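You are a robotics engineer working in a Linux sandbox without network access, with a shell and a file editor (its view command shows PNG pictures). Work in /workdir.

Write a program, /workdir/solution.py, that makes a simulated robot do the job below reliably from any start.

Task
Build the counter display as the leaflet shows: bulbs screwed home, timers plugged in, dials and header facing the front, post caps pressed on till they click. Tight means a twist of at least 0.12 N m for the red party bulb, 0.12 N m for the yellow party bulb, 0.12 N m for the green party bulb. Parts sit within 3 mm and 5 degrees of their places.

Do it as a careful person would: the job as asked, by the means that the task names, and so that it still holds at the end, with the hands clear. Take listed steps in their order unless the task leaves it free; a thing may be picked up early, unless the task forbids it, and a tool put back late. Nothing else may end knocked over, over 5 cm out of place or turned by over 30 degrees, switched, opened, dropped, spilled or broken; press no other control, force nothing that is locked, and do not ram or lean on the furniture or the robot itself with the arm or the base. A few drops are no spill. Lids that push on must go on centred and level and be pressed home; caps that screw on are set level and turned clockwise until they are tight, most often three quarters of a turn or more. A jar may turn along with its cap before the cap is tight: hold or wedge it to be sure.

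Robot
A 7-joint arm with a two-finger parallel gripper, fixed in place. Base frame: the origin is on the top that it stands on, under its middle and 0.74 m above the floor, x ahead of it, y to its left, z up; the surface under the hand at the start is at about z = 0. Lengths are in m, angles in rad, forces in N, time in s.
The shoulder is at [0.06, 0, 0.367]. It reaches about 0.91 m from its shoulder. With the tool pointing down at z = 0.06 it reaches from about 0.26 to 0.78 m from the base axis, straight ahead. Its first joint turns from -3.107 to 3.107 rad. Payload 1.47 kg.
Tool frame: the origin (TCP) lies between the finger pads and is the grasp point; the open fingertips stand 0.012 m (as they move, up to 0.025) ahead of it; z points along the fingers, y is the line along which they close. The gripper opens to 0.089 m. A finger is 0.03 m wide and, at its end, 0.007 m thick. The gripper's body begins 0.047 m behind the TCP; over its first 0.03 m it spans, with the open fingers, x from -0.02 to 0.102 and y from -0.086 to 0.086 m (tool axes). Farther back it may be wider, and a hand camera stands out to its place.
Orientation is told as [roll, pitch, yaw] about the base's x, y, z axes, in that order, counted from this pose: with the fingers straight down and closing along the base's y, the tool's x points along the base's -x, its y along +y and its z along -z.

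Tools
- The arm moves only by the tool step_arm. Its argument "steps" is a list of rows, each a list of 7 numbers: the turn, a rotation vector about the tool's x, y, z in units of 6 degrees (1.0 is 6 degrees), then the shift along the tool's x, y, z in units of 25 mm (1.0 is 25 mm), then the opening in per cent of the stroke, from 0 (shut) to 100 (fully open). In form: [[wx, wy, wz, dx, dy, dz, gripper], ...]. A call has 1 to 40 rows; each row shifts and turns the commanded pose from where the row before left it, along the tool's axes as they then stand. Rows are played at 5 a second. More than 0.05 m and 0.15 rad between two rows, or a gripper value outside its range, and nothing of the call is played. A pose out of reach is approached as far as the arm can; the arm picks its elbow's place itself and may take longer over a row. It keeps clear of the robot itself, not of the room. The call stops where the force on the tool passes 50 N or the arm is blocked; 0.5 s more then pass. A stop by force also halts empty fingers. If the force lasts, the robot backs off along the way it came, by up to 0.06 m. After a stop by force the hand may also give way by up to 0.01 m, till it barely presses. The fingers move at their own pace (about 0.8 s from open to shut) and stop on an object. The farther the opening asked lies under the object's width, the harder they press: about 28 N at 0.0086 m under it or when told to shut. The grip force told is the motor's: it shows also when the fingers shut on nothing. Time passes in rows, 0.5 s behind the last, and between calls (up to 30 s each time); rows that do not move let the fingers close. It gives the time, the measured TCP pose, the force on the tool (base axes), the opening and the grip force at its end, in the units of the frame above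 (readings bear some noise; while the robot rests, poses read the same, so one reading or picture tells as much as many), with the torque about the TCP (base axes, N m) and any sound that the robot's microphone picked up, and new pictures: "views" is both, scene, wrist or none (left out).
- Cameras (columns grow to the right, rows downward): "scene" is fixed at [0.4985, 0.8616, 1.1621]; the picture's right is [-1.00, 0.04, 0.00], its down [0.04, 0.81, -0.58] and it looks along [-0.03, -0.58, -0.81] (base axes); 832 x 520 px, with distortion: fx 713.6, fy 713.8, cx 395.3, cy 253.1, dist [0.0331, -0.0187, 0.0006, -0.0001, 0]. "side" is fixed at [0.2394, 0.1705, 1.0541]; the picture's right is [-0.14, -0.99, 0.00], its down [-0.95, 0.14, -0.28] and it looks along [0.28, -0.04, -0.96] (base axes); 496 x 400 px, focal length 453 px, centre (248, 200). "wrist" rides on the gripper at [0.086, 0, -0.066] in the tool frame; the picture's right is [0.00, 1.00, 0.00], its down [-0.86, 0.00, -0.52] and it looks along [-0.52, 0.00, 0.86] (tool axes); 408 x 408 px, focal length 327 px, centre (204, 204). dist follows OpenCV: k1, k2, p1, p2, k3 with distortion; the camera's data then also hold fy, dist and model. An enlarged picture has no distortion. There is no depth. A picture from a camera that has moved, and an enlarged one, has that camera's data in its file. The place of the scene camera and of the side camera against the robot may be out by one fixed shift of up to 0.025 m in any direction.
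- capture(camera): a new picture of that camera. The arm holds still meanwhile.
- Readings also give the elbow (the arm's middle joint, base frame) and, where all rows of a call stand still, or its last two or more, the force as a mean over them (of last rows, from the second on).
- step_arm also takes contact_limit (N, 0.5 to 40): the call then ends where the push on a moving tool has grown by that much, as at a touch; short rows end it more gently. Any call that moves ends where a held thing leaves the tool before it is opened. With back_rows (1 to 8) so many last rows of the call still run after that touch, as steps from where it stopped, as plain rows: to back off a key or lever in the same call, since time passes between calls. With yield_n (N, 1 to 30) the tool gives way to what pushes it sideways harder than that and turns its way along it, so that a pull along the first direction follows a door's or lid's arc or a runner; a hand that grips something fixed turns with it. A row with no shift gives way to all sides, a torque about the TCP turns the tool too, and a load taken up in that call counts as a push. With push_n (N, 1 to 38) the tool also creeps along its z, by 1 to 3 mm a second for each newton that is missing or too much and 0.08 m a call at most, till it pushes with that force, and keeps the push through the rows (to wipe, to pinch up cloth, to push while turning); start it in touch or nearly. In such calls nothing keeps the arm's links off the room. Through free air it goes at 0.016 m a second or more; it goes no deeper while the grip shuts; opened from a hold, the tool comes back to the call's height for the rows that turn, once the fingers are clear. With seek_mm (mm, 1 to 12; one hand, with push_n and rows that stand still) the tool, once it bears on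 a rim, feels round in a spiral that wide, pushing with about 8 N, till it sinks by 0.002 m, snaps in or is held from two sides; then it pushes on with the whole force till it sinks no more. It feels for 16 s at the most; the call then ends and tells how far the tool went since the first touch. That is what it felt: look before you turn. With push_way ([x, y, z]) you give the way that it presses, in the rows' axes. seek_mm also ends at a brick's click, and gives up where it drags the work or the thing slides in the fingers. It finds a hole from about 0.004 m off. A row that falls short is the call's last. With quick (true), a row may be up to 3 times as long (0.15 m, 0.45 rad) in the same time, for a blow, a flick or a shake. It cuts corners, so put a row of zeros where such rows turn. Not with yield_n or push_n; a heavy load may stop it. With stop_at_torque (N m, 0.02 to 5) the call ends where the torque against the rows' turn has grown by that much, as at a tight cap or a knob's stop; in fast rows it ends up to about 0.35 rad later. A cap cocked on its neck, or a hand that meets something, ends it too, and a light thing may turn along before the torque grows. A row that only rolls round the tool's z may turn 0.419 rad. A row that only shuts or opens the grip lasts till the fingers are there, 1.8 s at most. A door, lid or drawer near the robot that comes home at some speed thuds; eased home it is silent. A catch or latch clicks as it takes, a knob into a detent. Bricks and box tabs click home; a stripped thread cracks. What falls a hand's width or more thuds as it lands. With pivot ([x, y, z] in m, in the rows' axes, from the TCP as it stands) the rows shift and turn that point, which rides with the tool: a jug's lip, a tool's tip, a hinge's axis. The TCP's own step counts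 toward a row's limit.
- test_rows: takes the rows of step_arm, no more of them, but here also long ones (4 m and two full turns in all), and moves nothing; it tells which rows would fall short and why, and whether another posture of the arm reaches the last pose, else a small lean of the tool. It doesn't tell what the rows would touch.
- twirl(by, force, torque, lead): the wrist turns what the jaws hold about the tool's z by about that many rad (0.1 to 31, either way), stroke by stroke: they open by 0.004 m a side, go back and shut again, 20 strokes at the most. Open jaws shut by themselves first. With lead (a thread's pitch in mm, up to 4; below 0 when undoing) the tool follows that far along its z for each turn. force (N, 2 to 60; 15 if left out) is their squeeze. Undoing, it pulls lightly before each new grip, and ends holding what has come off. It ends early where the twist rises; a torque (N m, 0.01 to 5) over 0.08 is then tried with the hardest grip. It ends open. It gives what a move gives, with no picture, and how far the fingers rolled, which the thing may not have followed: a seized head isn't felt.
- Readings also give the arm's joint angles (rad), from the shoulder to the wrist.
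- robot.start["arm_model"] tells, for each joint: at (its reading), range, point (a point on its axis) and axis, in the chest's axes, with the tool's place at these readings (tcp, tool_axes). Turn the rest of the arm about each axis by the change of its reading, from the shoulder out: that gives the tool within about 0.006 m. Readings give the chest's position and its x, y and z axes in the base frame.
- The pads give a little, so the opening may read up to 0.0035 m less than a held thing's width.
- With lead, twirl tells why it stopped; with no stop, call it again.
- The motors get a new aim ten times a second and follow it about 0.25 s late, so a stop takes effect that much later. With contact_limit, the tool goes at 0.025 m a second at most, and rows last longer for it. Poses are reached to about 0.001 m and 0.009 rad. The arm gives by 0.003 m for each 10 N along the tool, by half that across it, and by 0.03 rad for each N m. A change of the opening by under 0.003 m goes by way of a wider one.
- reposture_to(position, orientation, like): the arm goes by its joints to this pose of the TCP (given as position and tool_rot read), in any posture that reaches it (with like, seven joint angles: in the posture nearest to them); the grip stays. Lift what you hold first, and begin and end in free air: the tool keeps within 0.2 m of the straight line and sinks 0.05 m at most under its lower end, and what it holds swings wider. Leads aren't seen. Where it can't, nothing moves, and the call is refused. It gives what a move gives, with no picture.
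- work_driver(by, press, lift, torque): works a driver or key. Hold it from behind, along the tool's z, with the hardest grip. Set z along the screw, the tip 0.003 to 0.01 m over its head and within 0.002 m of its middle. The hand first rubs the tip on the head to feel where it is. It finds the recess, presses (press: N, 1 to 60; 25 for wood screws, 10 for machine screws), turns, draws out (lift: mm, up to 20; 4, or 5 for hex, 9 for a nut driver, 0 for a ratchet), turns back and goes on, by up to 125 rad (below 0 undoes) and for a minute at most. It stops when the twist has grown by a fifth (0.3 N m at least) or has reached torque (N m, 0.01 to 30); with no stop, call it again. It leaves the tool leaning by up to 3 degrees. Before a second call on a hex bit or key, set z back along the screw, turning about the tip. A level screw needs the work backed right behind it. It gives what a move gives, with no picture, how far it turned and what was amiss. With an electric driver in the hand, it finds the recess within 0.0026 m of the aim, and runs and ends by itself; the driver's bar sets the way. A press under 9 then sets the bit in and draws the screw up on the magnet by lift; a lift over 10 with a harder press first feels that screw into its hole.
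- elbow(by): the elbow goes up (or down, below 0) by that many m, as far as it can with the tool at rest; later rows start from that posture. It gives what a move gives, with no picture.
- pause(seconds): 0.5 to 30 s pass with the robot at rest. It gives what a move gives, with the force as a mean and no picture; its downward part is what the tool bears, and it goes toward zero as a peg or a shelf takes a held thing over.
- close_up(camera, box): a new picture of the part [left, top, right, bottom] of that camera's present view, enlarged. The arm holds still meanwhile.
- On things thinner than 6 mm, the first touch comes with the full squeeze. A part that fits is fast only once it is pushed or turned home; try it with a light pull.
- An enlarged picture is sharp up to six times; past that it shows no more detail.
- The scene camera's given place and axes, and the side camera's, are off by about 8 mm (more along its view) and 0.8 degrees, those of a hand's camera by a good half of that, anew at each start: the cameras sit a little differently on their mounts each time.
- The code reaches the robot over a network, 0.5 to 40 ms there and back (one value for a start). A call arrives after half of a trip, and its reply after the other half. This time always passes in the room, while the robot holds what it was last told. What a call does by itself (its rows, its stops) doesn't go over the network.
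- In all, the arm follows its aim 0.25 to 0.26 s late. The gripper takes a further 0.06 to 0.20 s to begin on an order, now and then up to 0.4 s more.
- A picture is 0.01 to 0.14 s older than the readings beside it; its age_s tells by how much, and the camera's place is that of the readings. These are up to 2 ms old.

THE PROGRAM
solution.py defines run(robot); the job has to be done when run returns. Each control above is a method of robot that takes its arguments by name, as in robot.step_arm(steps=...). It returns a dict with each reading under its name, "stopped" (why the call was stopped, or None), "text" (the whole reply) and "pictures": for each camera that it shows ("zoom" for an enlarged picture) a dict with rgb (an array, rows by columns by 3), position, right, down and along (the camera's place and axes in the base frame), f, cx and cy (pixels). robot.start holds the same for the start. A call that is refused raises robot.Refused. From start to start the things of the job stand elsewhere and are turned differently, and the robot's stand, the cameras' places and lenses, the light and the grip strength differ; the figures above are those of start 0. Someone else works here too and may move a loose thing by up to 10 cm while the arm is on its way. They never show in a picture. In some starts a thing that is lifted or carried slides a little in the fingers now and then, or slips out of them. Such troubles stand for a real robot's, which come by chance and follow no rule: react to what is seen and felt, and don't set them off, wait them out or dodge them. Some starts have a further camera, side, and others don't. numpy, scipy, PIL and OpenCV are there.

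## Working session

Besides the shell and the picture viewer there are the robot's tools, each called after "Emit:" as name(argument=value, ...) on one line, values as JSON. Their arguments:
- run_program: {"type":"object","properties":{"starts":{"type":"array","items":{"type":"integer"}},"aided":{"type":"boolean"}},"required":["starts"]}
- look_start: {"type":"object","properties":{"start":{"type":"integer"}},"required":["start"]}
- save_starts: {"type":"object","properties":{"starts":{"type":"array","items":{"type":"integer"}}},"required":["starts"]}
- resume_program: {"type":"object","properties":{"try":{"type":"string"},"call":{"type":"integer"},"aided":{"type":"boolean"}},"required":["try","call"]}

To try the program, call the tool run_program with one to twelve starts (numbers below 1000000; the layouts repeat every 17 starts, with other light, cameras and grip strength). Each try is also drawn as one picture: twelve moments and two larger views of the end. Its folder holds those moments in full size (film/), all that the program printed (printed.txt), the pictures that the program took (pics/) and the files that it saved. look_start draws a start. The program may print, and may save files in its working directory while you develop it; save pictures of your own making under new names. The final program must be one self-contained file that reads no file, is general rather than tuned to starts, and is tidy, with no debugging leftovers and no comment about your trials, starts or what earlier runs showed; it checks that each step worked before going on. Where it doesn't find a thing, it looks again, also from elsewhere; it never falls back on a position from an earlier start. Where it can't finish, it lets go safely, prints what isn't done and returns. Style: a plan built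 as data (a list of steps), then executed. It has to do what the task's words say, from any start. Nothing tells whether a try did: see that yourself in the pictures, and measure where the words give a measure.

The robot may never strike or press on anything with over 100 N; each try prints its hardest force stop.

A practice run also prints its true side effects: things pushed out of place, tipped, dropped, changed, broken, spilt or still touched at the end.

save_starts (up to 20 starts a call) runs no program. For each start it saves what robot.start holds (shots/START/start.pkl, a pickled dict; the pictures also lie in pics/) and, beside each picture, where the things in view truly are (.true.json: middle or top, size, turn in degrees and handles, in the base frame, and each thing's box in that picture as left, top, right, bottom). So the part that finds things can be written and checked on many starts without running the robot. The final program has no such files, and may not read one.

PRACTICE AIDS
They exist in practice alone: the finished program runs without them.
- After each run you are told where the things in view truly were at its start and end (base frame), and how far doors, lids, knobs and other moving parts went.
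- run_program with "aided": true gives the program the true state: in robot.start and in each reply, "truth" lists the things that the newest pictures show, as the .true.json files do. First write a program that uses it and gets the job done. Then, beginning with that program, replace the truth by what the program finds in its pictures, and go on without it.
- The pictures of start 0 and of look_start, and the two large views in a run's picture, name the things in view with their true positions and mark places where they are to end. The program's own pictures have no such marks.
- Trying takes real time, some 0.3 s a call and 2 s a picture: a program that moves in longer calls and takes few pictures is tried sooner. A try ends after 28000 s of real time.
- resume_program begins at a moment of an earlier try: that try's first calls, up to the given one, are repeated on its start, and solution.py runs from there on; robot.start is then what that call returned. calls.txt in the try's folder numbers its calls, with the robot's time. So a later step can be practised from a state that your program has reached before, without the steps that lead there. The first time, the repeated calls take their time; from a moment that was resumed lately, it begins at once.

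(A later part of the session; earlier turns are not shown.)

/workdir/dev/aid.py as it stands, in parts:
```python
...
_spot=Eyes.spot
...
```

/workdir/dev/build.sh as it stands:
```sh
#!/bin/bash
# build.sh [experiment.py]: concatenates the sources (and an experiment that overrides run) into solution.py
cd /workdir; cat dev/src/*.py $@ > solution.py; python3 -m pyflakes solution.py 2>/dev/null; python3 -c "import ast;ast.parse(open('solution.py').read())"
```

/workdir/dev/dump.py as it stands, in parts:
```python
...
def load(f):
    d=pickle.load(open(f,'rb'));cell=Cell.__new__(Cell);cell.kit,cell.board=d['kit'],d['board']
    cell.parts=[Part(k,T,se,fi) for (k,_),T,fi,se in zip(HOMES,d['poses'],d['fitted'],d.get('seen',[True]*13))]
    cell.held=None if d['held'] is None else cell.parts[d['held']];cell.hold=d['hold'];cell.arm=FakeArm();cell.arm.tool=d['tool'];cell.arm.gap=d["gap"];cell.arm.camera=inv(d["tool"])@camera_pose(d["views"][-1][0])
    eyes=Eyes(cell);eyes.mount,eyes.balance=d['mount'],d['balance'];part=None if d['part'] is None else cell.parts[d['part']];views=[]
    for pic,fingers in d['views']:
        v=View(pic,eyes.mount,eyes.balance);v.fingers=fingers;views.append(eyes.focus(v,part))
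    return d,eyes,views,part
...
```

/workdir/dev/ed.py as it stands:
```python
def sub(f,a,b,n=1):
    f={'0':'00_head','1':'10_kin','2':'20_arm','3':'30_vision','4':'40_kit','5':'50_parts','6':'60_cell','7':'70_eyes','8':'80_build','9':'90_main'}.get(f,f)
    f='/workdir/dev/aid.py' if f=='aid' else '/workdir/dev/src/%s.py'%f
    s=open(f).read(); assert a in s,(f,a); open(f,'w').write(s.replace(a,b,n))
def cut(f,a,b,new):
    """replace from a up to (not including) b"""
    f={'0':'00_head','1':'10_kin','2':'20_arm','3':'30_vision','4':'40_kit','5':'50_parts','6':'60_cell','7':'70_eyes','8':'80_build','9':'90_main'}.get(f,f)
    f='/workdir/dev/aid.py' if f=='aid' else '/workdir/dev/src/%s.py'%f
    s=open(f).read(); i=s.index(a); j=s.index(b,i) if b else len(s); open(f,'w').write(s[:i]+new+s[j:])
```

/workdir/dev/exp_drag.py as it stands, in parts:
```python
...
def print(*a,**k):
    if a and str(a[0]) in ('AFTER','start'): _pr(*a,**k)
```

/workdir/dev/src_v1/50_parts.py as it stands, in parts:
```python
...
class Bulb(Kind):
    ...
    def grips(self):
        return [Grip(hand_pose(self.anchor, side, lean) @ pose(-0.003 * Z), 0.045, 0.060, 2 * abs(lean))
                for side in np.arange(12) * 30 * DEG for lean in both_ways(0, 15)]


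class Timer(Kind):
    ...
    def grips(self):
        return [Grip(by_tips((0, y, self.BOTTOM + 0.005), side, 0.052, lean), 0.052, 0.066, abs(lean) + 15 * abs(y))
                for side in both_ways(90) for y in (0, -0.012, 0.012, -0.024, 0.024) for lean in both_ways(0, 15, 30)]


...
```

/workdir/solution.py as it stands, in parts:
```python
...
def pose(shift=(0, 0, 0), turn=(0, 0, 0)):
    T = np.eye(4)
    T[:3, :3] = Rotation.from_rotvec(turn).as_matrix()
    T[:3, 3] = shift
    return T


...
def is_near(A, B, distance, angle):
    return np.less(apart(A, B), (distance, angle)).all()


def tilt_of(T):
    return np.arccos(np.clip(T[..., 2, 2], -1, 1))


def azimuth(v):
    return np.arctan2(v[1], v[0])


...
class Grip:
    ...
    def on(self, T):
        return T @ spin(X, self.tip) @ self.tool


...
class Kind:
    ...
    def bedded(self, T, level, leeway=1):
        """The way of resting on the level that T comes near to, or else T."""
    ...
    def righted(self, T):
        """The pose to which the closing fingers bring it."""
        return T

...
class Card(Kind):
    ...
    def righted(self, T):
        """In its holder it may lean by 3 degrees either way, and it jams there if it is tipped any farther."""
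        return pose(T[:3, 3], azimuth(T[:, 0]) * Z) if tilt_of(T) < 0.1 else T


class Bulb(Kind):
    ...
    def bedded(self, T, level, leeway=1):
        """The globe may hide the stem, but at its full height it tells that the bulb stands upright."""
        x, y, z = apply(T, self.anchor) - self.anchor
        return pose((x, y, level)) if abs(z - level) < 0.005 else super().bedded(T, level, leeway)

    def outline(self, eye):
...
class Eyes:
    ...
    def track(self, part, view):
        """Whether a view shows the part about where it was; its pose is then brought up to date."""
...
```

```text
truly, at the end (base frame, m): grooved post middle [0.322, 0.24, 0.124], turned -90.0 degrees; grooved post middle [0.321, -0.001, 0.124], turned 90.0 degrees; header board middle [0.322, 0.12, 0.135], turned -90.0 degrees; red price ticket middle [0.19, 0.192, 0.053], turned -90.0 degrees; yellow price ticket middle [0.19, 0.12, 0.053], turned -90.0 degrees; green price ticket middle [0.19, 0.048, 0.053], turned -90.0 degrees; post cap middle [0.322, 0.24, 0.212], turned -90.0 degrees; post cap middle [0.321, -0.001, 0.212], turned -90.0 degrees; red party bulb middle [0.261, 0.192, 0.083], turned 28.0 degrees; yellow party bulb middle [0.261, 0.12, 0.083], turned -29.0 degrees; green party bulb middle [0.26, 0.048, 0.083], turned -58.0 degrees; dial timer middle [0.234, 0.269, 0.066], turned -90.0 degrees; dial timer middle [0.233, -0.029, 0.066], turned -90.0 degrees; display plinth middle [0.256, 0.12, 0.04], turned -90.0 degrees; display kit board middle [0.326, 0.12, 0.019], turned -90.0 degrees; display leaflet middle [0.596, 0.12, 0.133], turned -90.0 degrees
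The display is built.

start 309: the program ran to its end; ended at 611 s after 1104 calls; force stops 0; side effects: none; picture: runs/066_start309/film.png
truly, at the start (base frame, m): grooved post middle [0.286, 0.645, 0.098], turned -90.0 degrees; grooved post middle [0.386, 0.645, 0.098], turned -90.0 degrees; header board middle [0.346, 0.715, 0.074], turned 0.0 degrees; red price ticket middle [0.371, 0.565, 0.027], turned -90.0 degrees; yellow price ticket middle [0.441, 0.565, 0.027], turned -90.0 degrees; green price ticket middle [0.301, 0.565, 0.027], turned -90.0 degrees; post cap middle [0.211, 0.63, 0.018], turned -90.0 degrees; post cap middle [0.211, 0.56, 0.018], turned -90.0 degrees; red party bulb middle [0.436, 0.068, 0.048], turned 159.0 degrees; yellow party bulb middle [0.236, 0.08, 0.048], turned -89.0 degrees; green party bulb middle [0.326, 0.075, 0.048], turned -90.0 degrees; dial timer middle [0.254, 0.032, 0.035], turned 126.0 degrees; dial timer middle [0.398, -0.031, 0.04], turned 12.0 degrees; display leaflet middle [0.596, 0.32, 0.133], turned -90.0 degrees; display kit board middle [0.326, 0.32, 0.019], turned -90.0 degrees; display plinth middle [0.256, 0.32, 0.04], turned -90.0 degrees
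truly, at the end (base frame, m): grooved post middle [0.286, 0.645, 0.098], turned -90.0 degrees; grooved post middle [0.386, 0.645, 0.098], turned -90.0 degrees; header board middle [0.346, 0.715, 0.074], turned 0.0 degrees; red price ticket middle [0.371, 0.565, 0.027], turned -90.0 degrees; yellow price ticket middle [0.441, 0.565, 0.027], turned -90.0 degrees; green price ticket middle [0.301, 0.565, 0.027], turned -90.0 degrees; post cap middle [0.211, 0.63, 0.018], turned -90.0 degrees; post cap middle [0.211, 0.56, 0.018], turned -90.0 degrees; red party bulb middle [0.436, 0.068, 0.048], turned 159.0 degrees; yellow party bulb middle [0.261, 0.32, 0.083], turned -88.0 degrees; green party bulb middle [0.326, 0.075, 0.048], turned -90.0 degrees; dial timer middle [0.211, 0.007, 0.035], turned 127.0 degrees; dial timer middle [0.398, -0.031, 0.04], turned 12.0 degrees; display plinth middle [0.256, 0.32, 0.04], turned -90.0 degrees; display kit board middle [0.326, 0.32, 0.019], turned -90.0 degrees; display leaflet middle [0.596, 0.32, 0.133], turned -90.0 degrees
screw in the red bulb: it does not keep still
screw in the red bulb: it does not keep still
screw in the red bulb: it does not keep still
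screw in the red bulb: it does not keep still
screw in the red bulb: it does not keep still
screw in the red bulb: it does not keep still
screw in the red bulb: it does not keep still
screw in the red bulb: it does not keep still
screw in the red bulb: it does not keep still
screw in the red bulb: it does not keep still
screw in the yellow bulb: it does not keep still
screw in the green bulb: it does not keep still
screw in the green bulb: it does not keep still
screw in the green bulb: it does not keep still
screw in the green bulb: it does not keep still
screw in the green bulb: it does not keep still
screw in the green bulb: it does not keep still
screw in the green bulb: it does not keep still
screw in the green bulb: it does not keep still
screw in the green bulb: it does not keep still
screw in the green bulb: it does not keep still
screw in the red bulb: it does not keep still
screw in the red bulb: it does not keep still
screw in the red bulb: it does not keep still
screw in the red bulb: it does not keep still
screw in the red bulb: it does not keep still
screw in the red bulb: it does not keep still
screw in the red bulb: it does not keep still
screw in the red bulb: it does not keep still
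screw in the red bulb: it does not keep still
screw in the red bulb: it does not keep still
Not done: screw in the red bulb; screw in the green bulb; plug in the left timer; plug in the right timer; slot in the red ticket; slot in the yellow ticket; slot in the green ticket; stand up the left post; stand up the right post; slide in the header; press on the left cap; press on the right cap

start 310: the program ran to its end; ended at 753 s after 461 calls; force stops 0; side effects: none; picture: runs/066_start310/film.png
truly, at the start (base frame, m): grooved post middle [0.286, 0.445, 0.098], turned -90.0 degrees; grooved post middle [0.386, 0.445, 0.098], turned -90.0 degrees; header board middle [0.346, 0.515, 0.074], turned 0.0 degrees; red price ticket middle [0.371, 0.365, 0.027], turned -90.0 degrees; yellow price ticket middle [0.441, 0.365, 0.027], turned -90.0 degrees; green price ticket middle [0.301, 0.365, 0.027], turned -90.0 degrees; post cap middle [0.218, 0.443, 0.018], turned 75.0 degrees; post cap middle [0.22, 0.342, 0.018], turned -111.0 degrees; red party bulb middle [0.416, -0.125, 0.048], turned -90.0 degrees; yellow party bulb middle [0.236, -0.125, 0.048], turned -90.0 degrees; green party bulb middle [0.326, -0.125, 0.048], turned -90.0 degrees; dial timer middle [0.271, -0.24, 0.04], turned -90.0 degrees; dial timer middle [0.39, -0.213, 0.036], turned 171.0 degrees; display leaflet middle [0.597, 0.118, 0.133], turned -90.0 degrees; display kit board middle [0.326, 0.12, 0.019], turned -90.0 degrees; display plinth middle [0.256, 0.12, 0.04], turned -90.0 degrees
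truly, at the end (base frame, m): grooved post middle [0.322, 0.24, 0.124], turned -90.0 degrees; grooved post middle [0.32, 0.0, 0.124], turned 90.0 degrees; header board middle [0.321, 0.12, 0.135], turned -90.0 degrees; red price ticket middle [0.189, 0.192, 0.053], turned -90.0 degrees; yellow price ticket middle [0.189, 0.12, 0.053], turned -90.0 degrees; green price ticket middle [0.189, 0.048, 0.053], turned -91.0 degrees; post cap middle [0.322, 0.24, 0.212], turned 90.0 degrees; post cap middle [0.32, 0.0, 0.212], turned 180.0 degrees; red party bulb middle [0.26, 0.192, 0.083], turned -27.0 degrees; yellow party bulb middle [0.26, 0.12, 0.083], turned -41.0 degrees; green party bulb middle [0.26, 0.048, 0.083], turned -59.0 degrees; dial timer middle [0.234, 0.269, 0.066], turned -90.0 degrees; dial timer middle [0.233, -0.028, 0.067], turned -90.0 degrees; display plinth middle [0.255, 0.12, 0.04], turned -90.0 degrees; display kit board middle [0.326, 0.12, 0.019], turned -90.0 degrees; display leaflet middle [0.597, 0.118, 0.133], turned -90.0 degrees
The display is built.

start 313: the program ran to its end; ended at 581 s after 1302 calls; force stops 0; side effects: none; picture: runs/066_start313/film.png
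truly, at the start (base frame, m): grooved post middle [0.286, 0.145, 0.098], turned -90.0 degrees; grooved post middle [0.386, 0.145, 0.098], turned -90.0 degrees; header board middle [0.346, 0.215, 0.074], turned 0.0 degrees; red price ticket middle [0.371, 0.065, 0.027], turned -90.0 degrees; yellow price ticket middle [0.441, 0.065, 0.027], turned -90.0 degrees; green price ticket middle [0.301, 0.065, 0.027], turned -90.0 degrees; post cap middle [0.211, 0.13, 0.018], turned -90.0 degrees; post cap middle [0.211, 0.06, 0.018], turned -90.0 degrees; red party bulb middle [0.416, -0.425, 0.048], turned -90.0 degrees; yellow party bulb middle [0.254, -0.442, 0.048], turned -141.0 degrees; green party bulb middle [0.326, -0.425, 0.048], turned -90.0 degrees; dial timer middle [0.271, -0.54, 0.04], turned -90.0 degrees; dial timer middle [0.401, -0.54, 0.04], turned -90.0 degrees; display leaflet middle [0.596, -0.18, 0.133], turned -90.0 degrees; display kit board middle [0.326, -0.18, 0.019], turned -90.0 degrees; display plinth middle [0.256, -0.18, 0.04], turned -90.0 degrees
truly, at the end (base frame, m): grooved post middle [0.286, 0.145, 0.098], turned -90.0 degrees; grooved post middle [0.386, 0.145, 0.098], turned -90.0 degrees; header board middle [0.346, 0.215, 0.074], turned 0.0 degrees; red price ticket middle [0.371, 0.065, 0.027], turned -90.0 degrees; yellow price ticket middle [0.441, 0.065, 0.027], turned -90.0 degrees; green price ticket middle [0.301, 0.065, 0.027], turned -90.0 degrees; post cap middle [0.211, 0.13, 0.018], turned -90.0 degrees; post cap middle [0.211, 0.06, 0.018], turned -90.0 degrees; red party bulb middle [0.416, -0.425, 0.048], turned -90.0 degrees; yellow party bulb middle [0.254, -0.442, 0.048], turned -141.0 degrees; green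 party bulb middle [0.326, -0.425, 0.048], turned -90.0 degrees; dial timer middle [0.271, -0.54, 0.04], turned -90.0 degrees; dial timer middle [0.401, -0.54, 0.04], turned -90.0 degrees; display plinth middle [0.256, -0.18, 0.04], turned -90.0 degrees; display kit board middle [0.326, -0.18, 0.019], turned -90.0 degrees
screw in the red bulb: it does not keep still
screw in the red bulb: it does not keep still
screw in the red bulb: it does not keep still
screw in the red bulb: it does not keep still
screw in the red bulb: it does not keep still
screw in the red bulb: it does not keep still
screw in the red bulb: it does not keep still
screw in the red bulb: it does not keep still
screw in the red bulb: it does not keep still
screw in the red bulb: it does not keep still
screw in the yellow bulb: it does not keep still
screw in the yellow bulb: it does not keep still
screw in the yellow bulb: it does not keep still
screw in the yellow bulb: it does not keep still
screw in the yellow bulb: it does not keep still
screw in the yellow bulb: it does not keep still
screw in the yellow bulb: it does not keep still
screw in the yellow bulb: it does not keep still
screw in the yellow bulb: it does not keep still
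screw in the yellow bulb: it does not keep still
screw in the green bulb: it does not keep still
screw in the green bulb: it does not keep still
screw in the green bulb: it does not keep still
screw in the green bulb: it does not keep still
screw in the green bulb: it does not keep still
screw in the green bulb: it does not keep still
screw in the green bulb: it does not keep still
screw in the green bulb: it does not keep still
screw in the green bulb: it does not keep still
screw in the green bulb: it does not keep still
screw in the red bulb: it does not keep still
screw in the red bulb: it does not keep still
screw in the red bulb: it does not keep still
screw in the red bulb: it does not keep still
screw in the red bulb: it does not keep still
screw in the red bulb: it does not keep still
screw in the red bulb: it does not keep still
screw in the red bulb: it does not keep still
screw in the red bulb: it does not keep still
screw in the red bulb: it does not keep still
Not done: screw in the red bulb; screw in the yellow bulb; screw in the green bulb; plug in the left timer; plug in the right timer; slot in the red ticket; slot in the yellow ticket; slot in the green ticket; stand up the left post; stand up the right post; slide in the header; press on the left cap; press on the right cap
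```

```bash
cd /workdir/dev; export OMP_NUM_THREADS=1; cat > t_keep.py <<'E'
from dump import *
n=bad=0
for f in sorted(glob.glob('/workdir/runs/064_start*/d*_spot[012].pkl')):
    d,eyes,views,part=load(f);planned=part.pose;grip=part.kind.grips[9]
    if int(f.split('/d')[-1][:4])<20 or 0.2<tilt_of(planned)<1: continue
    if eyes.track(part,views[0]):
        n+=1;bad+=not is_near(grip.on(planned), grip.on(part.kind.righted(part.pose)), 0.006, 0.12)
print(n,'tracked;',bad,'no longer match the planned grip')
E
python3 t_keep.py
python3 - <<'E'
from ed import *
sub('5','''        return pose((x, y, level)) if abs(z - level) < 0.005 else super().bedded(T, level, leeway)
''','''        if abs(z - level) < 0.005:
            return pose((x, y, level), azimuth(T[:, 0]) * Z)
        return super().bedded(T, level, leeway)
''')
E
bash build.sh; python3 t_keep.py; N=2 python3 t_reg.py spot bulb '064'; diff <(cat bak/src_064/*.py) ../solution.py
```

```text
37 tracked; 25 no longer match the planned grip
37 tracked; 0 no longer match the planned grip
## bulb 65 fails 0 mean [-0.23  0.44  0.28] xy50/90 [0.76 1.39] z50/90 [0.25 0.44] tilt50/90 [0.   0.85] sup5/25/50 [0.89 0.97 1.  ]
   064:275:0005_spot1 True [-0.2  2.6  0.2] dtilt -11.0/11 sup 1.00 n 48 
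   064:275:0100_spot1 True [ 0.4  3.2 -0.1] dtilt -8.8/11 sup 0.76 n 56 
888c888
<     blur: how coarsely its place is searched for.
---
>     blur: how coarsely its place is searched for; tipping: how far it is apt to be tipped over its long edge.
901c901
<     blur = 0.008
---
>     blur, tipping = 0.008, 0.0
973a974,980
>     def bedded(self, T, level, leeway=1):
>         """The globe may hide the stem, but at its full height it tells that the bulb stands upright."""
>         x, y, z = apply(T, self.anchor) - self.anchor
>         if abs(z - level) < 0.005:
>             return pose((x, y, level), azimuth(T[:, 0]) * Z)
>         return super().bedded(T, level, leeway)
> 
1121a1129
>     twins = turns(1) + [pose(top, np.pi * Y)]
1123c1131
<     blur = 0.04
---
>     blur, tipping = 0.04, 45 * DEG
1515c1523
<         """Random poses round a point: a quarter rest on the level, the rest are turned any way, on it or above."""
---
>         """Random poses round a point: some rest on the level, the others are turned any way, on it or above."""
1518,1519c1526,1527
<         rests = Rotation.from_rotvec(chance.uniform(0, 2 * np.pi, (count, 1)) * Z).as_matrix() @ rests
<         leaning = np.arange(count) % 4 > 0
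---
>         rests = Rotation.from_euler('ZX', chance.uniform(-1, 1, (count, 2)) * (np.pi, kind.tipping)).as_matrix() @ rests
>         leaning = np.arange(count) % 4 > 2 * bool(kind.tipping)
1733a1742
>         A view counts if it hints at the part; the header's back, which is as grey as the board, gives no such hint.
1743c1752,1754
<             if pixel is not None:
---
>             if isinstance(kind, Header):
>                 views.append(view)
>             elif pixel is not None:
1763c1774
<         found = make_out(views, kind, sieve.guesses(centre, self.cell.level(centre)))
---
>         found = make_out(views, kind, sieve.guesses(centre, BOARD_TOP if kind.tipping else self.cell.level(centre)))
1804a1816,1817
>                 if point is near and isinstance(part.kind, Header) and self.study(part, near):
>                     return
2142c2155,2156
<             if part.seen and is_near(part.kind.nearest(part.pose, believed), believed, 0.005, 0.1):
---
>             unmoved = part.seen and is_near(part.kind.nearest(part.pose, believed), believed, 0.005, 0.1)
>             if unmoved and not isinstance(part.kind, Header):
2473a2488
>             empty = arm.gap < firm + 0.0015
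2474a2490,2491
>             if empty:
>                 break
2477c2494
<                 return self.withdraw()
---
>                 break
```

```bash
cd /workdir; bash dev/build.sh; rm -rf dev/bak/src_067; cp -r dev/src dev/bak/src_067; grep -n -A6 "The globe may hide" solution.py; md5sum solution.py
```

```text
975:        """The globe may hide the stem, but at its full height it tells that the bulb stands upright."""
976-        x, y, z = apply(T, self.anchor) - self.anchor
977-        if abs(z - level) < 0.005:
978-            return pose((x, y, level), azimuth(T[:, 0]) * Z)
979-        return super().bedded(T, level, leeway)
980-
981-    def outline(self, eye):
d7e622ad62bd3db9f932f6aeaac4b6fe  solution.py
```

Emit:
run_program(starts=[323,326])

```text
start 323: the program ran to its end; ended at 731 s after 470 calls; force stops 0; side effects: none; picture: runs/067_start323/film.png
truly, at the start (base frame, m): grooved post middle [0.694, 0.289, 0.098], turned -135.0 degrees; grooved post middle [0.764, 0.218, 0.098], turned -135.0 degrees; header board middle [0.786, 0.296, 0.074], turned -45.0 degrees; red price ticket middle [0.697, 0.172, 0.027], turned -135.0 degrees; yellow price ticket middle [0.747, 0.123, 0.027], turned -135.0 degrees; green price ticket middle [0.648, 0.222, 0.027], turned -135.0 degrees; post cap middle [0.63, 0.331, 0.018], turned -135.0 degrees; post cap middle [0.581, 0.282, 0.018], turned -135.0 degrees; red party bulb middle [0.372, -0.224, 0.048], turned -34.0 degrees; yellow party bulb middle [0.255, -0.079, 0.048], turned -135.0 degrees; green party bulb middle [0.319, -0.142, 0.048], turned -135.0 degrees; dial timer middle [0.199, -0.185, 0.04], turned -135.0 degrees; dial timer middle [0.291, -0.277, 0.04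], turned -135.0 degrees; display plinth middle [0.443, 0.081, 0.04], turned -135.0 degrees; display kit board middle [0.492, 0.031, 0.019], turned -135.0 degrees
truly, at the end (base frame, m): grooved post middle [0.573, 0.119, 0.124], turned -135.0 degrees; grooved post middle [0.404, -0.051, 0.124], turned 45.0 degrees; header board middle [0.489, 0.034, 0.135], turned -135.0 degrees; red price ticket middle [0.446, 0.179, 0.053], turned -135.0 degrees; yellow price ticket middle [0.396, 0.127, 0.053], turned -135.0 degrees; green price ticket middle [0.345, 0.077, 0.053], turned -135.0 degrees; post cap middle [0.404, -0.051, 0.212], turned 135.0 degrees; post cap middle [0.573, 0.119, 0.212], turned 135.0 degrees; red party bulb middle [0.496, 0.128, 0.083], turned 12.0 degrees; yellow party bulb middle [0.445, 0.077, 0.083], turned -102.0 degrees; green party bulb middle [0.394, 0.026, 0.083], turned -103.0 degrees; dial timer middle [0.322, -0.008, 0.066], turned -135.0 degrees; dial timer middle [0.531, 0.202, 0.067], turned -135.0 degrees; display plinth middle [0.442, 0.081, 0.04], turned -135.0 degrees; display kit board middle [0.492, 0.031, 0.019], turned -135.0 degrees; display leaflet middle [0.698, -0.152, 0.133], turned -135.0 degrees
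slide in the header: the part is stuck
The display is built.

start 326: the program ran to its end; ended at 815 s after 507 calls; force stops 0; side effects: none; picture: runs/067_start326/film.png
truly, at the start (base frame, m): grooved post middle [0.286, 0.645, 0.098], turned -90.0 degrees; grooved post middle [0.386, 0.645, 0.098], turned -90.0 degrees; header board middle [0.346, 0.715, 0.074], turned 0.0 degrees; red price ticket middle [0.371, 0.565, 0.027], turned -90.0 degrees; yellow price ticket middle [0.441, 0.565, 0.027], turned -90.0 degrees; green price ticket middle [0.301, 0.565, 0.027], turned -90.0 degrees; post cap middle [0.211, 0.63, 0.018], turned -90.0 degrees; post cap middle [0.211, 0.56, 0.018], turned -90.0 degrees; red party bulb middle [0.436, 0.068, 0.048], turned 159.0 degrees; yellow party bulb middle [0.236, 0.08, 0.048], turned -89.0 degrees; green party bulb middle [0.326, 0.075, 0.048], turned -90.0 degrees; dial timer middle [0.254, 0.032, 0.035], turned 126.0 degrees; dial timer middle [0.398, -0.031, 0.04], turned 12.0 degrees; display leaflet middle [0.596, 0.32, 0.133], turned -90.0 degrees; display kit board middle [0.326, 0.32, 0.019], turned -90.0 degrees; display plinth middle [0.256, 0.32, 0.04], turned -90.0 degrees
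truly, at the end (base frame, m): grooved post middle [0.321, 0.44, 0.124], turned -90.0 degrees; grooved post middle [0.322, 0.2, 0.124], turned 90.0 degrees; header board middle [0.321, 0.321, 0.135], turned -90.0 degrees; red price ticket middle [0.189, 0.392, 0.053], turned -90.0 degrees; yellow price ticket middle [0.189, 0.32, 0.053], turned -90.0 degrees; green price ticket middle [0.19, 0.248, 0.053], turned -89.0 degrees; post cap middle [0.322, 0.2, 0.212], turned -180.0 degrees; post cap middle [0.321, 0.44, 0.212], turned -90.0 degrees; red party bulb middle [0.26, 0.392, 0.083], turned -157.0 degrees; yellow party bulb middle [0.261, 0.32, 0.083], turned -86.0 degrees; green party bulb middle [0.261, 0.248, 0.083], turned -58.0 degrees; dial timer middle [0.234, 0.173, 0.066], turned -90.0 degrees; dial timer middle [0.233, 0.469, 0.066], turned -90.0 degrees; display plinth middle [0.256, 0.32, 0.04], turned -90.0 degrees; display kit board middle [0.326, 0.32, 0.019], turned -90.0 degrees
press on the left cap: the part has left the fingers
The display is built.
```

Emit:
run_program(starts=[324,325,328,329,330,334,335,336,337,338])

```text
start 324: the program ran to its end; ended at 722 s after 455 calls; force stops 0; side effects: none; picture: runs/068_start324/film.png
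truly, at the start (base frame, m): grooved post middle [0.694, 0.289, 0.098], turned -135.0 degrees; grooved post middle [0.764, 0.218, 0.098], turned -135.0 degrees; header board middle [0.786, 0.296, 0.074], turned -45.0 degrees; red price ticket middle [0.697, 0.172, 0.027], turned -135.0 degrees; yellow price ticket middle [0.747, 0.123, 0.027], turned -135.0 degrees; green price ticket middle [0.648, 0.222, 0.027], turned -135.0 degrees; post cap middle [0.63, 0.331, 0.018], turned -135.0 degrees; post cap middle [0.583, 0.262, 0.018], turned -3.0 degrees; red party bulb middle [0.378, -0.227, 0.048], turned -43.0 degrees; yellow party bulb middle [0.255, -0.079, 0.048], turned -135.0 degrees; green party bulb middle [0.319, -0.142, 0.048], turned -135.0 degrees; dial timer middle [0.199, -0.185, 0.04], turned -135.0 degrees; dial timer middle [0.291, -0.277, 0.04], turned -135.0 degrees; display plinth middle [0.443, 0.081, 0.04], turned -135.0 degrees; display kit board middle [0.492, 0.031, 0.019], turned -135.0 degrees
truly, at the end (base frame, m): grooved post middle [0.574, 0.118, 0.124], turned -135.0 degrees; grooved post middle [0.404, -0.052, 0.124], turned 45.0 degrees; header board middle [0.49, 0.034, 0.135], turned -135.0 degrees; red price ticket middle [0.447, 0.177, 0.053], turned -135.0 degrees; yellow price ticket middle [0.396, 0.126, 0.053], turned -135.0 degrees; green price ticket middle [0.345, 0.076, 0.053], turned -135.0 degrees; post cap middle [0.574, 0.118, 0.212], turned -135.0 degrees; post cap middle [0.404, -0.052, 0.212], turned -45.0 degrees; red party bulb middle [0.497, 0.127, 0.083], turned 4.0 degrees; yellow party bulb middle [0.446, 0.076, 0.083], turned -103.0 degrees; green party bulb middle [0.395, 0.026, 0.083], turned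 -103.0 degrees; dial timer middle [0.322, -0.009, 0.066], turned -135.0 degrees; dial timer middle [0.533, 0.201, 0.066], turned -135.0 degrees; display plinth middle [0.443, 0.08, 0.04], turned -135.0 degrees; display kit board middle [0.492, 0.031, 0.019], turned -135.0 degrees
The display is built.

start 325: the program ran to its end; ended at 747 s after 476 calls; force stops 0; side effects: none; picture: runs/068_start325/film.png
truly, at the start (base frame, m): grooved post middle [0.286, 0.445, 0.098], turned -90.0 degrees; grooved post middle [0.386, 0.445, 0.098], turned -90.0 degrees; header board middle [0.346, 0.515, 0.074], turned 0.0 degrees; red price ticket middle [0.371, 0.365, 0.027], turned -90.0 degrees; yellow price ticket middle [0.441, 0.365, 0.027], turned -90.0 degrees; green price ticket middle [0.301, 0.365, 0.027], turned -90.0 degrees; post cap middle [0.211, 0.43, 0.018], turned -90.0 degrees; post cap middle [0.206, 0.375, 0.018], turned 6.0 degrees; red party bulb middle [0.425, -0.144, 0.048], turned -33.0 degrees; yellow party bulb middle [0.236, -0.125, 0.048], turned -90.0 degrees; green party bulb middle [0.326, -0.125, 0.048], turned -90.0 degrees; dial timer middle [0.271, -0.24, 0.04], turned -90.0 degrees; dial timer middle [0.395, -0.255, 0.04], turned -45.0 degrees; display leaflet middle [0.596, 0.12, 0.133], turned -90.0 degrees; display kit board middle [0.326, 0.12, 0.019], turned -90.0 degrees; display plinth middle [0.256, 0.12, 0.04], turned -90.0 degrees
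truly, at the end (base frame, m): grooved post middle [0.321, 0.24, 0.124], turned -90.0 degrees; grooved post middle [0.322, 0.0, 0.124], turned 90.0 degrees; header board middle [0.322, 0.12, 0.135], turned -90.0 degrees; red price ticket middle [0.19, 0.191, 0.053], turned -90.0 degrees; yellow price ticket middle [0.19, 0.12, 0.053], turned -90.0 degrees; green price ticket middle [0.19, 0.047, 0.053], turned -90.0 degrees; post cap middle [0.321, 0.24, 0.212], turned -90.0 degrees; post cap middle [0.322, 0.0, 0.212], turned -90.0 degrees; red party bulb middle [0.26, 0.192, 0.083], turned 15.0 degrees; yellow party bulb middle [0.261, 0.12, 0.083], turned -28.0 degrees; green party bulb middle [0.261, 0.048, 0.083], turned -58.0 degrees; dial timer middle [0.233, 0.269, 0.066], turned -90.0 degrees; dial timer middle [0.234, -0.029, 0.066], turned -90.0 degrees; display plinth middle [0.256, 0.12, 0.04], turned -90.0 degrees; display kit board middle [0.326, 0.12, 0.019], turned -90.0 degrees; display leaflet middle [0.596, 0.12, 0.133], turned -90.0 degrees
The display is built.

start 328: the program ran to its end; ended at 709 s after 454 calls; force stops 0; side effects: none; picture: runs/068_start328/film.png
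truly, at the start (base frame, m): grooved post middle [0.694, 0.289, 0.098], turned -135.0 degrees; grooved post middle [0.764, 0.219, 0.098], turned -135.0 degrees; header board middle [0.786, 0.296, 0.074], turned -45.0 degrees; red price ticket middle [0.697, 0.173, 0.027], turned -135.0 degrees; yellow price ticket middle [0.747, 0.123, 0.027], turned -135.0 degrees; green price ticket middle [0.648, 0.222, 0.027], turned -135.0 degrees; post cap middle [0.63, 0.332, 0.018], turned -135.0 degrees; post cap middle [0.581, 0.282, 0.018], turned -135.0 degrees; red party bulb middle [0.372, -0.225, 0.048], turned -149.0 degrees; yellow party bulb middle [0.255, -0.078, 0.048], turned -135.0 degrees; green party bulb middle [0.319, -0.142, 0.048], turned -135.0 degrees; dial timer middle [0.199, -0.185, 0.04], turned -135.0 degrees; dial timer middle [0.291, -0.276, 0.04], turned -135.0 degrees; display plinth middle [0.443, 0.081, 0.04], turned -135.0 degrees; display kit board middle [0.492, 0.031, 0.019], turned -135.0 degrees
truly, at the end (base frame, m): grooved post middle [0.574, 0.119, 0.124], turned -135.0 degrees; grooved post middle [0.404, -0.051, 0.124], turned 45.0 degrees; header board middle [0.49, 0.035, 0.135], turned -135.0 degrees; red price ticket middle [0.447, 0.178, 0.053], turned -135.0 degrees; yellow price ticket middle [0.396, 0.127, 0.053], turned -135.0 degrees; green price ticket middle [0.345, 0.076, 0.053], turned -135.0 degrees; post cap middle [0.404, -0.051, 0.212], turned 135.0 degrees; post cap middle [0.574, 0.119, 0.212], turned -135.0 degrees; red party bulb middle [0.497, 0.128, 0.083], turned -83.0 degrees; yellow party bulb middle [0.446, 0.077, 0.083], turned -102.0 degrees; green party bulb middle [0.395, 0.026, 0.083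], turned -105.0 degrees; dial timer middle [0.323, -0.008, 0.066], turned -135.0 degrees; dial timer middle [0.532, 0.202, 0.066], turned -135.0 degrees; display plinth middle [0.443, 0.081, 0.04], turned -135.0 degrees; display kit board middle [0.492, 0.031, 0.019], turned -135.0 degrees
The display is built.

start 329: the program ran to its end; ended at 739 s after 466 calls; force stops 0; side effects: none; picture: runs/068_start329/film.png
truly, at the start (base frame, m): grooved post middle [0.658, 0.254, 0.098], turned -135.0 degrees; grooved post middle [0.729, 0.183, 0.098], turned -135.0 degrees; header board middle [0.75, 0.261, 0.074], turned -45.0 degrees; red price ticket middle [0.662, 0.137, 0.027], turned -135.0 degrees; yellow price ticket middle [0.711, 0.088, 0.027], turned -135.0 degrees; green price ticket middle [0.612, 0.187, 0.027], turned -135.0 degrees; post cap middle [0.595, 0.296, 0.018], turned -135.0 degrees; post cap middle [0.545, 0.233, 0.018], turned -40.0 degrees; red party bulb middle [0.347, -0.241, 0.048], turned -135.0 degrees; yellow party bulb middle [0.22, -0.114, 0.048], turned -135.0 degrees; green party bulb middle [0.284, -0.178, 0.048], turned -135.0 degrees; dial timer middle [0.163, -0.22, 0.04], turned -135.0 degrees; dial timer middle [0.264, -0.314, 0.04], turned 11.0 degrees; display leaflet middle [0.647, -0.195, 0.133], turned -135.0 degrees; display kit board middle [0.457, -0.004, 0.019], turned -135.0 degrees; display plinth middle [0.407, 0.045, 0.04], turned -135.0 degrees
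truly, at the end (base frame, m): grooved post middle [0.538, 0.084, 0.124], turned -135.0 degrees; grooved post middle [0.368, -0.086, 0.124], turned 45.0 degrees; header board middle [0.453, -0.001, 0.135], turned -135.0 degrees; red price ticket middle [0.411, 0.143, 0.053], turned -135.0 degrees; yellow price ticket middle [0.36, 0.092, 0.053], turned -135.0 degrees; green price ticket middle [0.309, 0.041, 0.053], turned -135.0 degrees; post cap middle [0.538, 0.084, 0.212], turned -135.0 degrees; post cap middle [0.368, -0.086, 0.212], turned -45.0 degrees; red party bulb middle [0.461, 0.093, 0.083], turned -68.0 degrees; yellow party bulb middle [0.41, 0.042, 0.083], turned -105.0 degrees; green party bulb middle [0.359, -0.009, 0.083], turned -115.0 degrees; dial timer middle [0.287, -0.043, 0.066], turned -135.0 degrees; dial timer middle [0.496, 0.166, 0.067], turned -135.0 degrees; display plinth middle [0.407, 0.046, 0.04], turned -135.0 degrees; display kit board middle [0.457, -0.004, 0.019], turned -135.0 degrees
press on the left cap: the fingers did not close on the part
The display is built.

start 330: the program ran to its end; ended at 999 s after 650 calls; force stops 0; side effects: none; picture: runs/068_start330/film.png
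truly, at the start (base frame, m): grooved post middle [0.286, 0.145, 0.098], turned -90.0 degrees; grooved post middle [0.386, 0.145, 0.098], turned -90.0 degrees; header board middle [0.346, 0.215, 0.074], turned 0.0 degrees; red price ticket middle [0.371, 0.065, 0.027], turned -90.0 degrees; yellow price ticket middle [0.441, 0.065, 0.027], turned -90.0 degrees; green price ticket middle [0.301, 0.065, 0.027], turned -90.0 degrees; post cap middle [0.211, 0.13, 0.018], turned -90.0 degrees; post cap middle [0.211, 0.06, 0.018], turned -90.0 degrees; red party bulb middle [0.416, -0.425, 0.048], turned -90.0 degrees; yellow party bulb middle [0.254, -0.442, 0.048], turned -141.0 degrees; green party bulb middle [0.326, -0.425, 0.048], turned -90.0 degrees; dial timer middle [0.271, -0.54, 0.04], turned -90.0 degrees; dial timer middle [0.401, -0.54, 0.04], turned -90.0 degrees; display leaflet middle [0.596, -0.18, 0.133], turned -90.0 degrees; display kit board middle [0.326, -0.18, 0.019], turned -90.0 degrees; display plinth middle [0.256, -0.18, 0.04], turned -90.0 degrees
truly, at the end (base frame, m): grooved post middle [0.322, -0.3, 0.124], turned 90.0 degrees; grooved post middle [0.323, -0.06, 0.124], turned -90.0 degrees; header board middle [0.322, -0.179, 0.135], turned -90.0 degrees; red price ticket middle [0.191, -0.107, 0.053], turned -90.0 degrees; yellow price ticket middle [0.191, -0.179, 0.053], turned -90.0 degrees; green price ticket middle [0.191, -0.251, 0.053], turned -90.0 degrees; post cap middle [0.323, -0.06, 0.212], turned -90.0 degrees; post cap middle [0.322, -0.3, 0.212], turned -180.0 degrees; red party bulb middle [0.262, -0.108, 0.083], turned -57.0 degrees; yellow party bulb middle [0.262, -0.18, 0.083], turned -116.0 degrees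; green party bulb middle [0.262, -0.252, 0.083], turned -89.0 degrees; dial timer middle [0.235, -0.032, 0.066], turned -90.0 degrees; dial timer middle [0.235, -0.329, 0.066], turned -90.0 degrees; display plinth middle [0.257, -0.18, 0.04], turned -90.0 degrees; display kit board middle [0.326, -0.18, 0.019], turned -90.0 degrees
stand up the right post: the part has left the fingers
press on the right cap: the hand met something on its way to the part
press on the right cap: the part has left the fingers
press on the right cap: the fingers did not close on the part
press on the right cap: the part has left the fingers
press on the right cap: it does not sit in its place
The display is built.

start 334: the program ran to its end; ended at 732 s after 454 calls; force stops 0; side effects: none; picture: runs/068_start334/film.png
truly, at the start (base frame, m): grooved post middle [0.658, 0.254, 0.098], turned -135.0 degrees; grooved post middle [0.729, 0.183, 0.098], turned -135.0 degrees; header board middle [0.75, 0.261, 0.074], turned -45.0 degrees; red price ticket middle [0.662, 0.137, 0.027], turned -135.0 degrees; yellow price ticket middle [0.711, 0.088, 0.027], turned -135.0 degrees; green price ticket middle [0.612, 0.187, 0.027], turned -135.0 degrees; post cap middle [0.595, 0.296, 0.018], turned -135.0 degrees; post cap middle [0.545, 0.247, 0.018], turned -135.0 degrees; red party bulb middle [0.347, -0.241, 0.048], turned -135.0 degrees; yellow party bulb middle [0.22, -0.114, 0.048], turned -135.0 degrees; green party bulb middle [0.294, -0.16, 0.048], turned 15.0 degrees; dial timer middle [0.163, -0.22, 0.04], turned -135.0 degrees; dial timer middle [0.255, -0.314, 0.038], turned 140.0 degrees; display plinth middle [0.407, 0.045, 0.04], turned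 -135.0 degrees; display kit board middle [0.457, -0.004, 0.019], turned -135.0 degrees; display leaflet middle [0.647, -0.195, 0.133], turned -135.0 degrees
truly, at the end (base frame, m): grooved post middle [0.539, 0.084, 0.124], turned -135.0 degrees; grooved post middle [0.37, -0.086, 0.124], turned 45.0 degrees; header board middle [0.455, -0.001, 0.135], turned -135.0 degrees; red price ticket middle [0.412, 0.143, 0.053], turned -135.0 degrees; yellow price ticket middle [0.361, 0.092, 0.053], turned -135.0 degrees; green price ticket middle [0.31, 0.041, 0.053], turned -135.0 degrees; post cap middle [0.37, -0.086, 0.212], turned -135.0 degrees; post cap middle [0.539, 0.084, 0.212], turned -135.0 degrees; red party bulb middle [0.462, 0.093, 0.083], turned -69.0 degrees; yellow party bulb middle [0.411, 0.042, 0.083], turned -104.0 degrees; green party bulb middle [0.36, -0.009, 0.083], turned 49.0 degrees; dial timer middle [0.497, 0.166, 0.066], turned -135.0 degrees; dial timer middle [0.288, -0.043, 0.067], turned -135.0 degrees; display plinth middle [0.408, 0.045, 0.04], turned -135.0 degrees; display kit board middle [0.457, -0.004, 0.019], turned -135.0 degrees
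The display is built.

start 335: the program ran to its end; ended at 850 s after 522 calls; force stops 0; side effects: none; picture: runs/068_start335/film.png
truly, at the start (base frame, m): grooved post middle [0.286, 0.645, 0.098], turned -90.0 degrees; grooved post middle [0.386, 0.645, 0.098], turned -90.0 degrees; header board middle [0.346, 0.715, 0.074], turned 0.0 degrees; red price ticket middle [0.371, 0.565, 0.027], turned -90.0 degrees; yellow price ticket middle [0.441, 0.565, 0.027], turned -90.0 degrees; green price ticket middle [0.301, 0.565, 0.027], turned -90.0 degrees; post cap middle [0.211, 0.63, 0.018], turned -90.0 degrees; post cap middle [0.211, 0.56, 0.018], turned -90.0 degrees; red party bulb middle [0.416, 0.075, 0.048], turned -90.0 degrees; yellow party bulb middle [0.236, 0.075, 0.048], turned -90.0 degrees; green party bulb middle [0.326, 0.075, 0.048], turned -90.0 degrees; dial timer middle [0.281, 0.001, 0.035], turned 117.0 degrees; dial timer middle [0.41, -0.028, 0.04], turned 103.0 degrees; display plinth middle [0.256, 0.32, 0.04], turned -90.0 degrees
truly, at the end (base frame, m): grooved post middle [0.322, 0.44, 0.124], turned -90.0 degrees; grooved post middle [0.322, 0.2, 0.124], turned 90.0 degrees; header board middle [0.322, 0.32, 0.135], turned -90.0 degrees; red price ticket middle [0.19, 0.392, 0.053], turned -90.0 degrees; yellow price ticket middle [0.19, 0.32, 0.053], turned -90.0 degrees; green price ticket middle [0.19, 0.249, 0.053], turned -90.0 degrees; post cap middle [0.322, 0.2, 0.212], turned -180.0 degrees; post cap middle [0.322, 0.44, 0.212], turned -90.0 degrees; red party bulb middle [0.261, 0.392, 0.083], turned -29.0 degrees; yellow party bulb middle [0.261, 0.32, 0.083], turned -58.0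 degrees; green party bulb middle [0.261, 0.248, 0.083], turned -57.0 degrees; dial timer middle [0.234, 0.173, 0.066], turned -90.0 degrees; dial timer middle [0.234, 0.469, 0.066], turned -90.0 degrees; display plinth middle [0.256, 0.32, 0.04], turned -90.0 degrees; display kit board middle [0.326, 0.32, 0.019], turned -90.0 degrees
stand up the right post: the part has left the fingers
stand up the right post: it does not sit in its place
The display is built.

start 336: the program ran to its end; ended at 776 s after 477 calls; force stops 0; side effects: none; picture: runs/068_start336/film.png
truly, at the start (base frame, m): grooved post middle [0.286, 0.645, 0.098], turned -90.0 degrees; grooved post middle [0.386, 0.645, 0.098], turned -90.0 degrees; header board middle [0.346, 0.715, 0.074], turned 0.0 degrees; red price ticket middle [0.371, 0.565, 0.027], turned -90.0 degrees; yellow price ticket middle [0.441, 0.565, 0.027], turned -90.0 degrees; green price ticket middle [0.301, 0.565, 0.027], turned -90.0 degrees; post cap middle [0.211, 0.63, 0.018], turned -90.0 degrees; post cap middle [0.226, 0.542, 0.018], turned 80.0 degrees; red party bulb middle [0.436, 0.082, 0.048], turned -90.0 degrees; yellow party bulb middle [0.236, 0.075, 0.048], turned -90.0 degrees; green party bulb middle [0.322, 0.095, 0.048], turned -124.0 degrees; dial timer middle [0.283, 0.0, 0.035], turned 179.0 degrees; dial timer middle [0.409, -0.017, 0.036], turned 24.0 degrees; display plinth middle [0.256, 0.32, 0.04], turned -90.0 degrees; display kit board middle [0.326, 0.32, 0.019], turned -90.0 degrees
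truly, at the end (base frame, m): grooved post middle [0.321, 0.44, 0.124], turned -90.0 degrees; grooved post middle [0.321, 0.2, 0.124], turned 90.0 degrees; header board middle [0.321, 0.321, 0.135], turned -90.0 degrees; red price ticket middle [0.189, 0.392, 0.053], turned -90.0 degrees; yellow price ticket middle [0.189, 0.32, 0.053], turned -90.0 degrees; green price ticket middle [0.189, 0.249, 0.053], turned -90.0 degrees; post cap middle [0.321, 0.2, 0.212], turned -180.0 degrees; post cap middle [0.321, 0.44, 0.212], turned 90.0 degrees; red party bulb middle [0.26, 0.392, 0.083], turned -46.0 degrees; yellow party bulb middle [0.26, 0.32, 0.083], turned -57.0 degrees; green party bulb middle [0.26, 0.248, 0.083], turned -103.0 degrees; dial timer middle [0.233, 0.469, 0.066], turned -90.0 degrees; dial timer middle [0.233, 0.173, 0.066], turned -90.0 degrees; display plinth middle [0.255, 0.32, 0.04], turned -90.0 degrees; display kit board middle [0.326, 0.32, 0.019], turned -90.0 degrees
The display is built.

start 337: the program ran to its end; ended at 1026 s after 653 calls; force stops 0; side effects: none; picture: runs/068_start337/film.png
truly, at the start (base frame, m): grooved post middle [0.286, 0.345, 0.098], turned -90.0 degrees; grooved post middle [0.386, 0.345, 0.098], turned -90.0 degrees; header board middle [0.346, 0.415, 0.074], turned 0.0 degrees; red price ticket middle [0.371, 0.265, 0.027], turned -90.0 degrees; yellow price ticket middle [0.441, 0.265, 0.027], turned -90.0 degrees; green price ticket middle [0.301, 0.265, 0.027], turned -90.0 degrees; post cap middle [0.231, 0.336, 0.018], turned -117.0 degrees; post cap middle [0.211, 0.26, 0.018], turned -90.0 degrees; red party bulb middle [0.432, -0.241, 0.048], turned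 42.0 degrees; yellow party bulb middle [0.236, -0.225, 0.048], turned -90.0 degrees; green party bulb middle [0.312, -0.244, 0.048], turned 47.0 degrees; dial timer middle [0.271, -0.34, 0.04], turned -90.0 degrees; dial timer middle [0.401, -0.34, 0.04], turned -90.0 degrees; shipping label middle [0.243, 0.565, 0.075], turned -90.0 degrees; label feeder middle [0.269, 0.565, 0.038], turned -90.0 degrees; display leaflet middle [0.596, 0.02, 0.133], turned -90.0 degrees
truly, at the end (base frame, m): grooved post middle [0.322, -0.098, 0.124], turned 89.0 degrees; grooved post middle [0.324, 0.141, 0.124], turned -91.0 degrees; header board middle [0.323, 0.021, 0.135], turned -90.0 degrees; red price ticket middle [0.191, 0.094, 0.053], turned 89.0 degrees; yellow price ticket middle [0.19, 0.022, 0.053], turned 89.0 degrees; green price ticket middle [0.19, -0.05, 0.053], turned -90.0 degrees; post cap middle [0.324, 0.141, 0.212], turned -90.0 degrees; post cap middle [0.322, -0.098, 0.212], turned 179.0 degrees; red party bulb middle [0.263, 0.094, 0.083], turned -27.0 degrees; yellow party bulb middle [0.262, 0.022, 0.083], turned -59.0 degrees; green party bulb middle [0.261, -0.05, 0.083], turned 35.0 degrees; dial timer middle [0.236, 0.171, 0.067], turned -91.0 degrees; dial timer middle [0.233, -0.127, 0.066], turned -91.0 degrees; display plinth middle [0.257, 0.022, 0.04], turned -91.0 degrees; display kit board middle [0.326, 0.02, 0.019], turned -90.0 degrees; display leaflet middle [0.598, 0.096, 0.133], turned -91.0 degrees
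screw in the red bulb: there is no way to take hold of it
slot in the yellow ticket: the hand met something on its way to the part
slot in the yellow ticket: the hand met something on its way to the part
slot in the yellow ticket: the hand met something on its way to the part
slot in the yellow ticket: the hand met something on its way to the part
slot in the yellow ticket: the hand met something on its way to the part
slot in the yellow ticket: the hand met something on its way to the part
slot in the yellow ticket: the hand met something on its way to the part
slot in the yellow ticket: the hand met something on its way to the part
The display is built.

start 338: the program ran to its end; ended at 810 s after 508 calls; force stops 0; side effects: none; picture: runs/068_start338/film.png
truly, at the start (base frame, m): grooved post middle [0.286, 0.645, 0.098], turned -90.0 degrees; grooved post middle [0.386, 0.645, 0.098], turned -90.0 degrees; header board middle [0.346, 0.715, 0.074], turned 0.0 degrees; red price ticket middle [0.371, 0.565, 0.027], turned -90.0 degrees; yellow price ticket middle [0.441, 0.565, 0.027], turned -90.0 degrees; green price ticket middle [0.301, 0.565, 0.027], turned -90.0 degrees; post cap middle [0.199, 0.616, 0.018], turned 151.0 degrees; post cap middle [0.211, 0.56, 0.018], turned -90.0 degrees; red party bulb middle [0.416, 0.075, 0.048], turned -90.0 degrees; yellow party bulb middle [0.236, 0.075, 0.048], turned -90.0 degrees; green party bulb middle [0.326, 0.075, 0.048], turned -90.0 degrees; dial timer middle [0.275, -0.016, 0.038], turned -5.0 degrees; dial timer middle [0.404, -0.015, 0.035], turned 38.0 degrees; display leaflet middle [0.596, 0.32, 0.133], turned -90.0 degrees; display kit board middle [0.326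, 0.32, 0.019], turned -90.0 degrees; display plinth middle [0.256, 0.32, 0.04], turned -90.0 degrees
truly, at the end (base frame, m): grooved post middle [0.321, 0.44, 0.124], turned -90.0 degrees; grooved post middle [0.321, 0.2, 0.124], turned 90.0 degrees; header board middle [0.321, 0.32, 0.135], turned -90.0 degrees; red price ticket middle [0.189, 0.392, 0.053], turned -90.0 degrees; yellow price ticket middle [0.189, 0.319, 0.053], turned -90.0 degrees; green price ticket middle [0.189, 0.247, 0.053], turned -90.0 degrees; post cap middle [0.321, 0.44, 0.212], turned 90.0 degrees; post cap middle [0.321, 0.2, 0.212], turned 180.0 degrees; red party bulb middle [0.26, 0.392, 0.083], turned -29.0 degrees; yellow party bulb middle [0.26, 0.32, 0.083], turned -58.0 degrees; green party bulb middle [0.26, 0.248, 0.083], turned -59.0 degrees; dial timer middle [0.233, 0.172, 0.067], turned -90.0 degrees; dial timer middle [0.233, 0.469, 0.066], turned -90.0 degrees; display plinth middle [0.255, 0.32, 0.04], turned -90.0 degrees; display kit board middle [0.326, 0.32, 0.019], turned -90.0 degrees
plug in the right timer: the part has left the fingers
The display is built.
```

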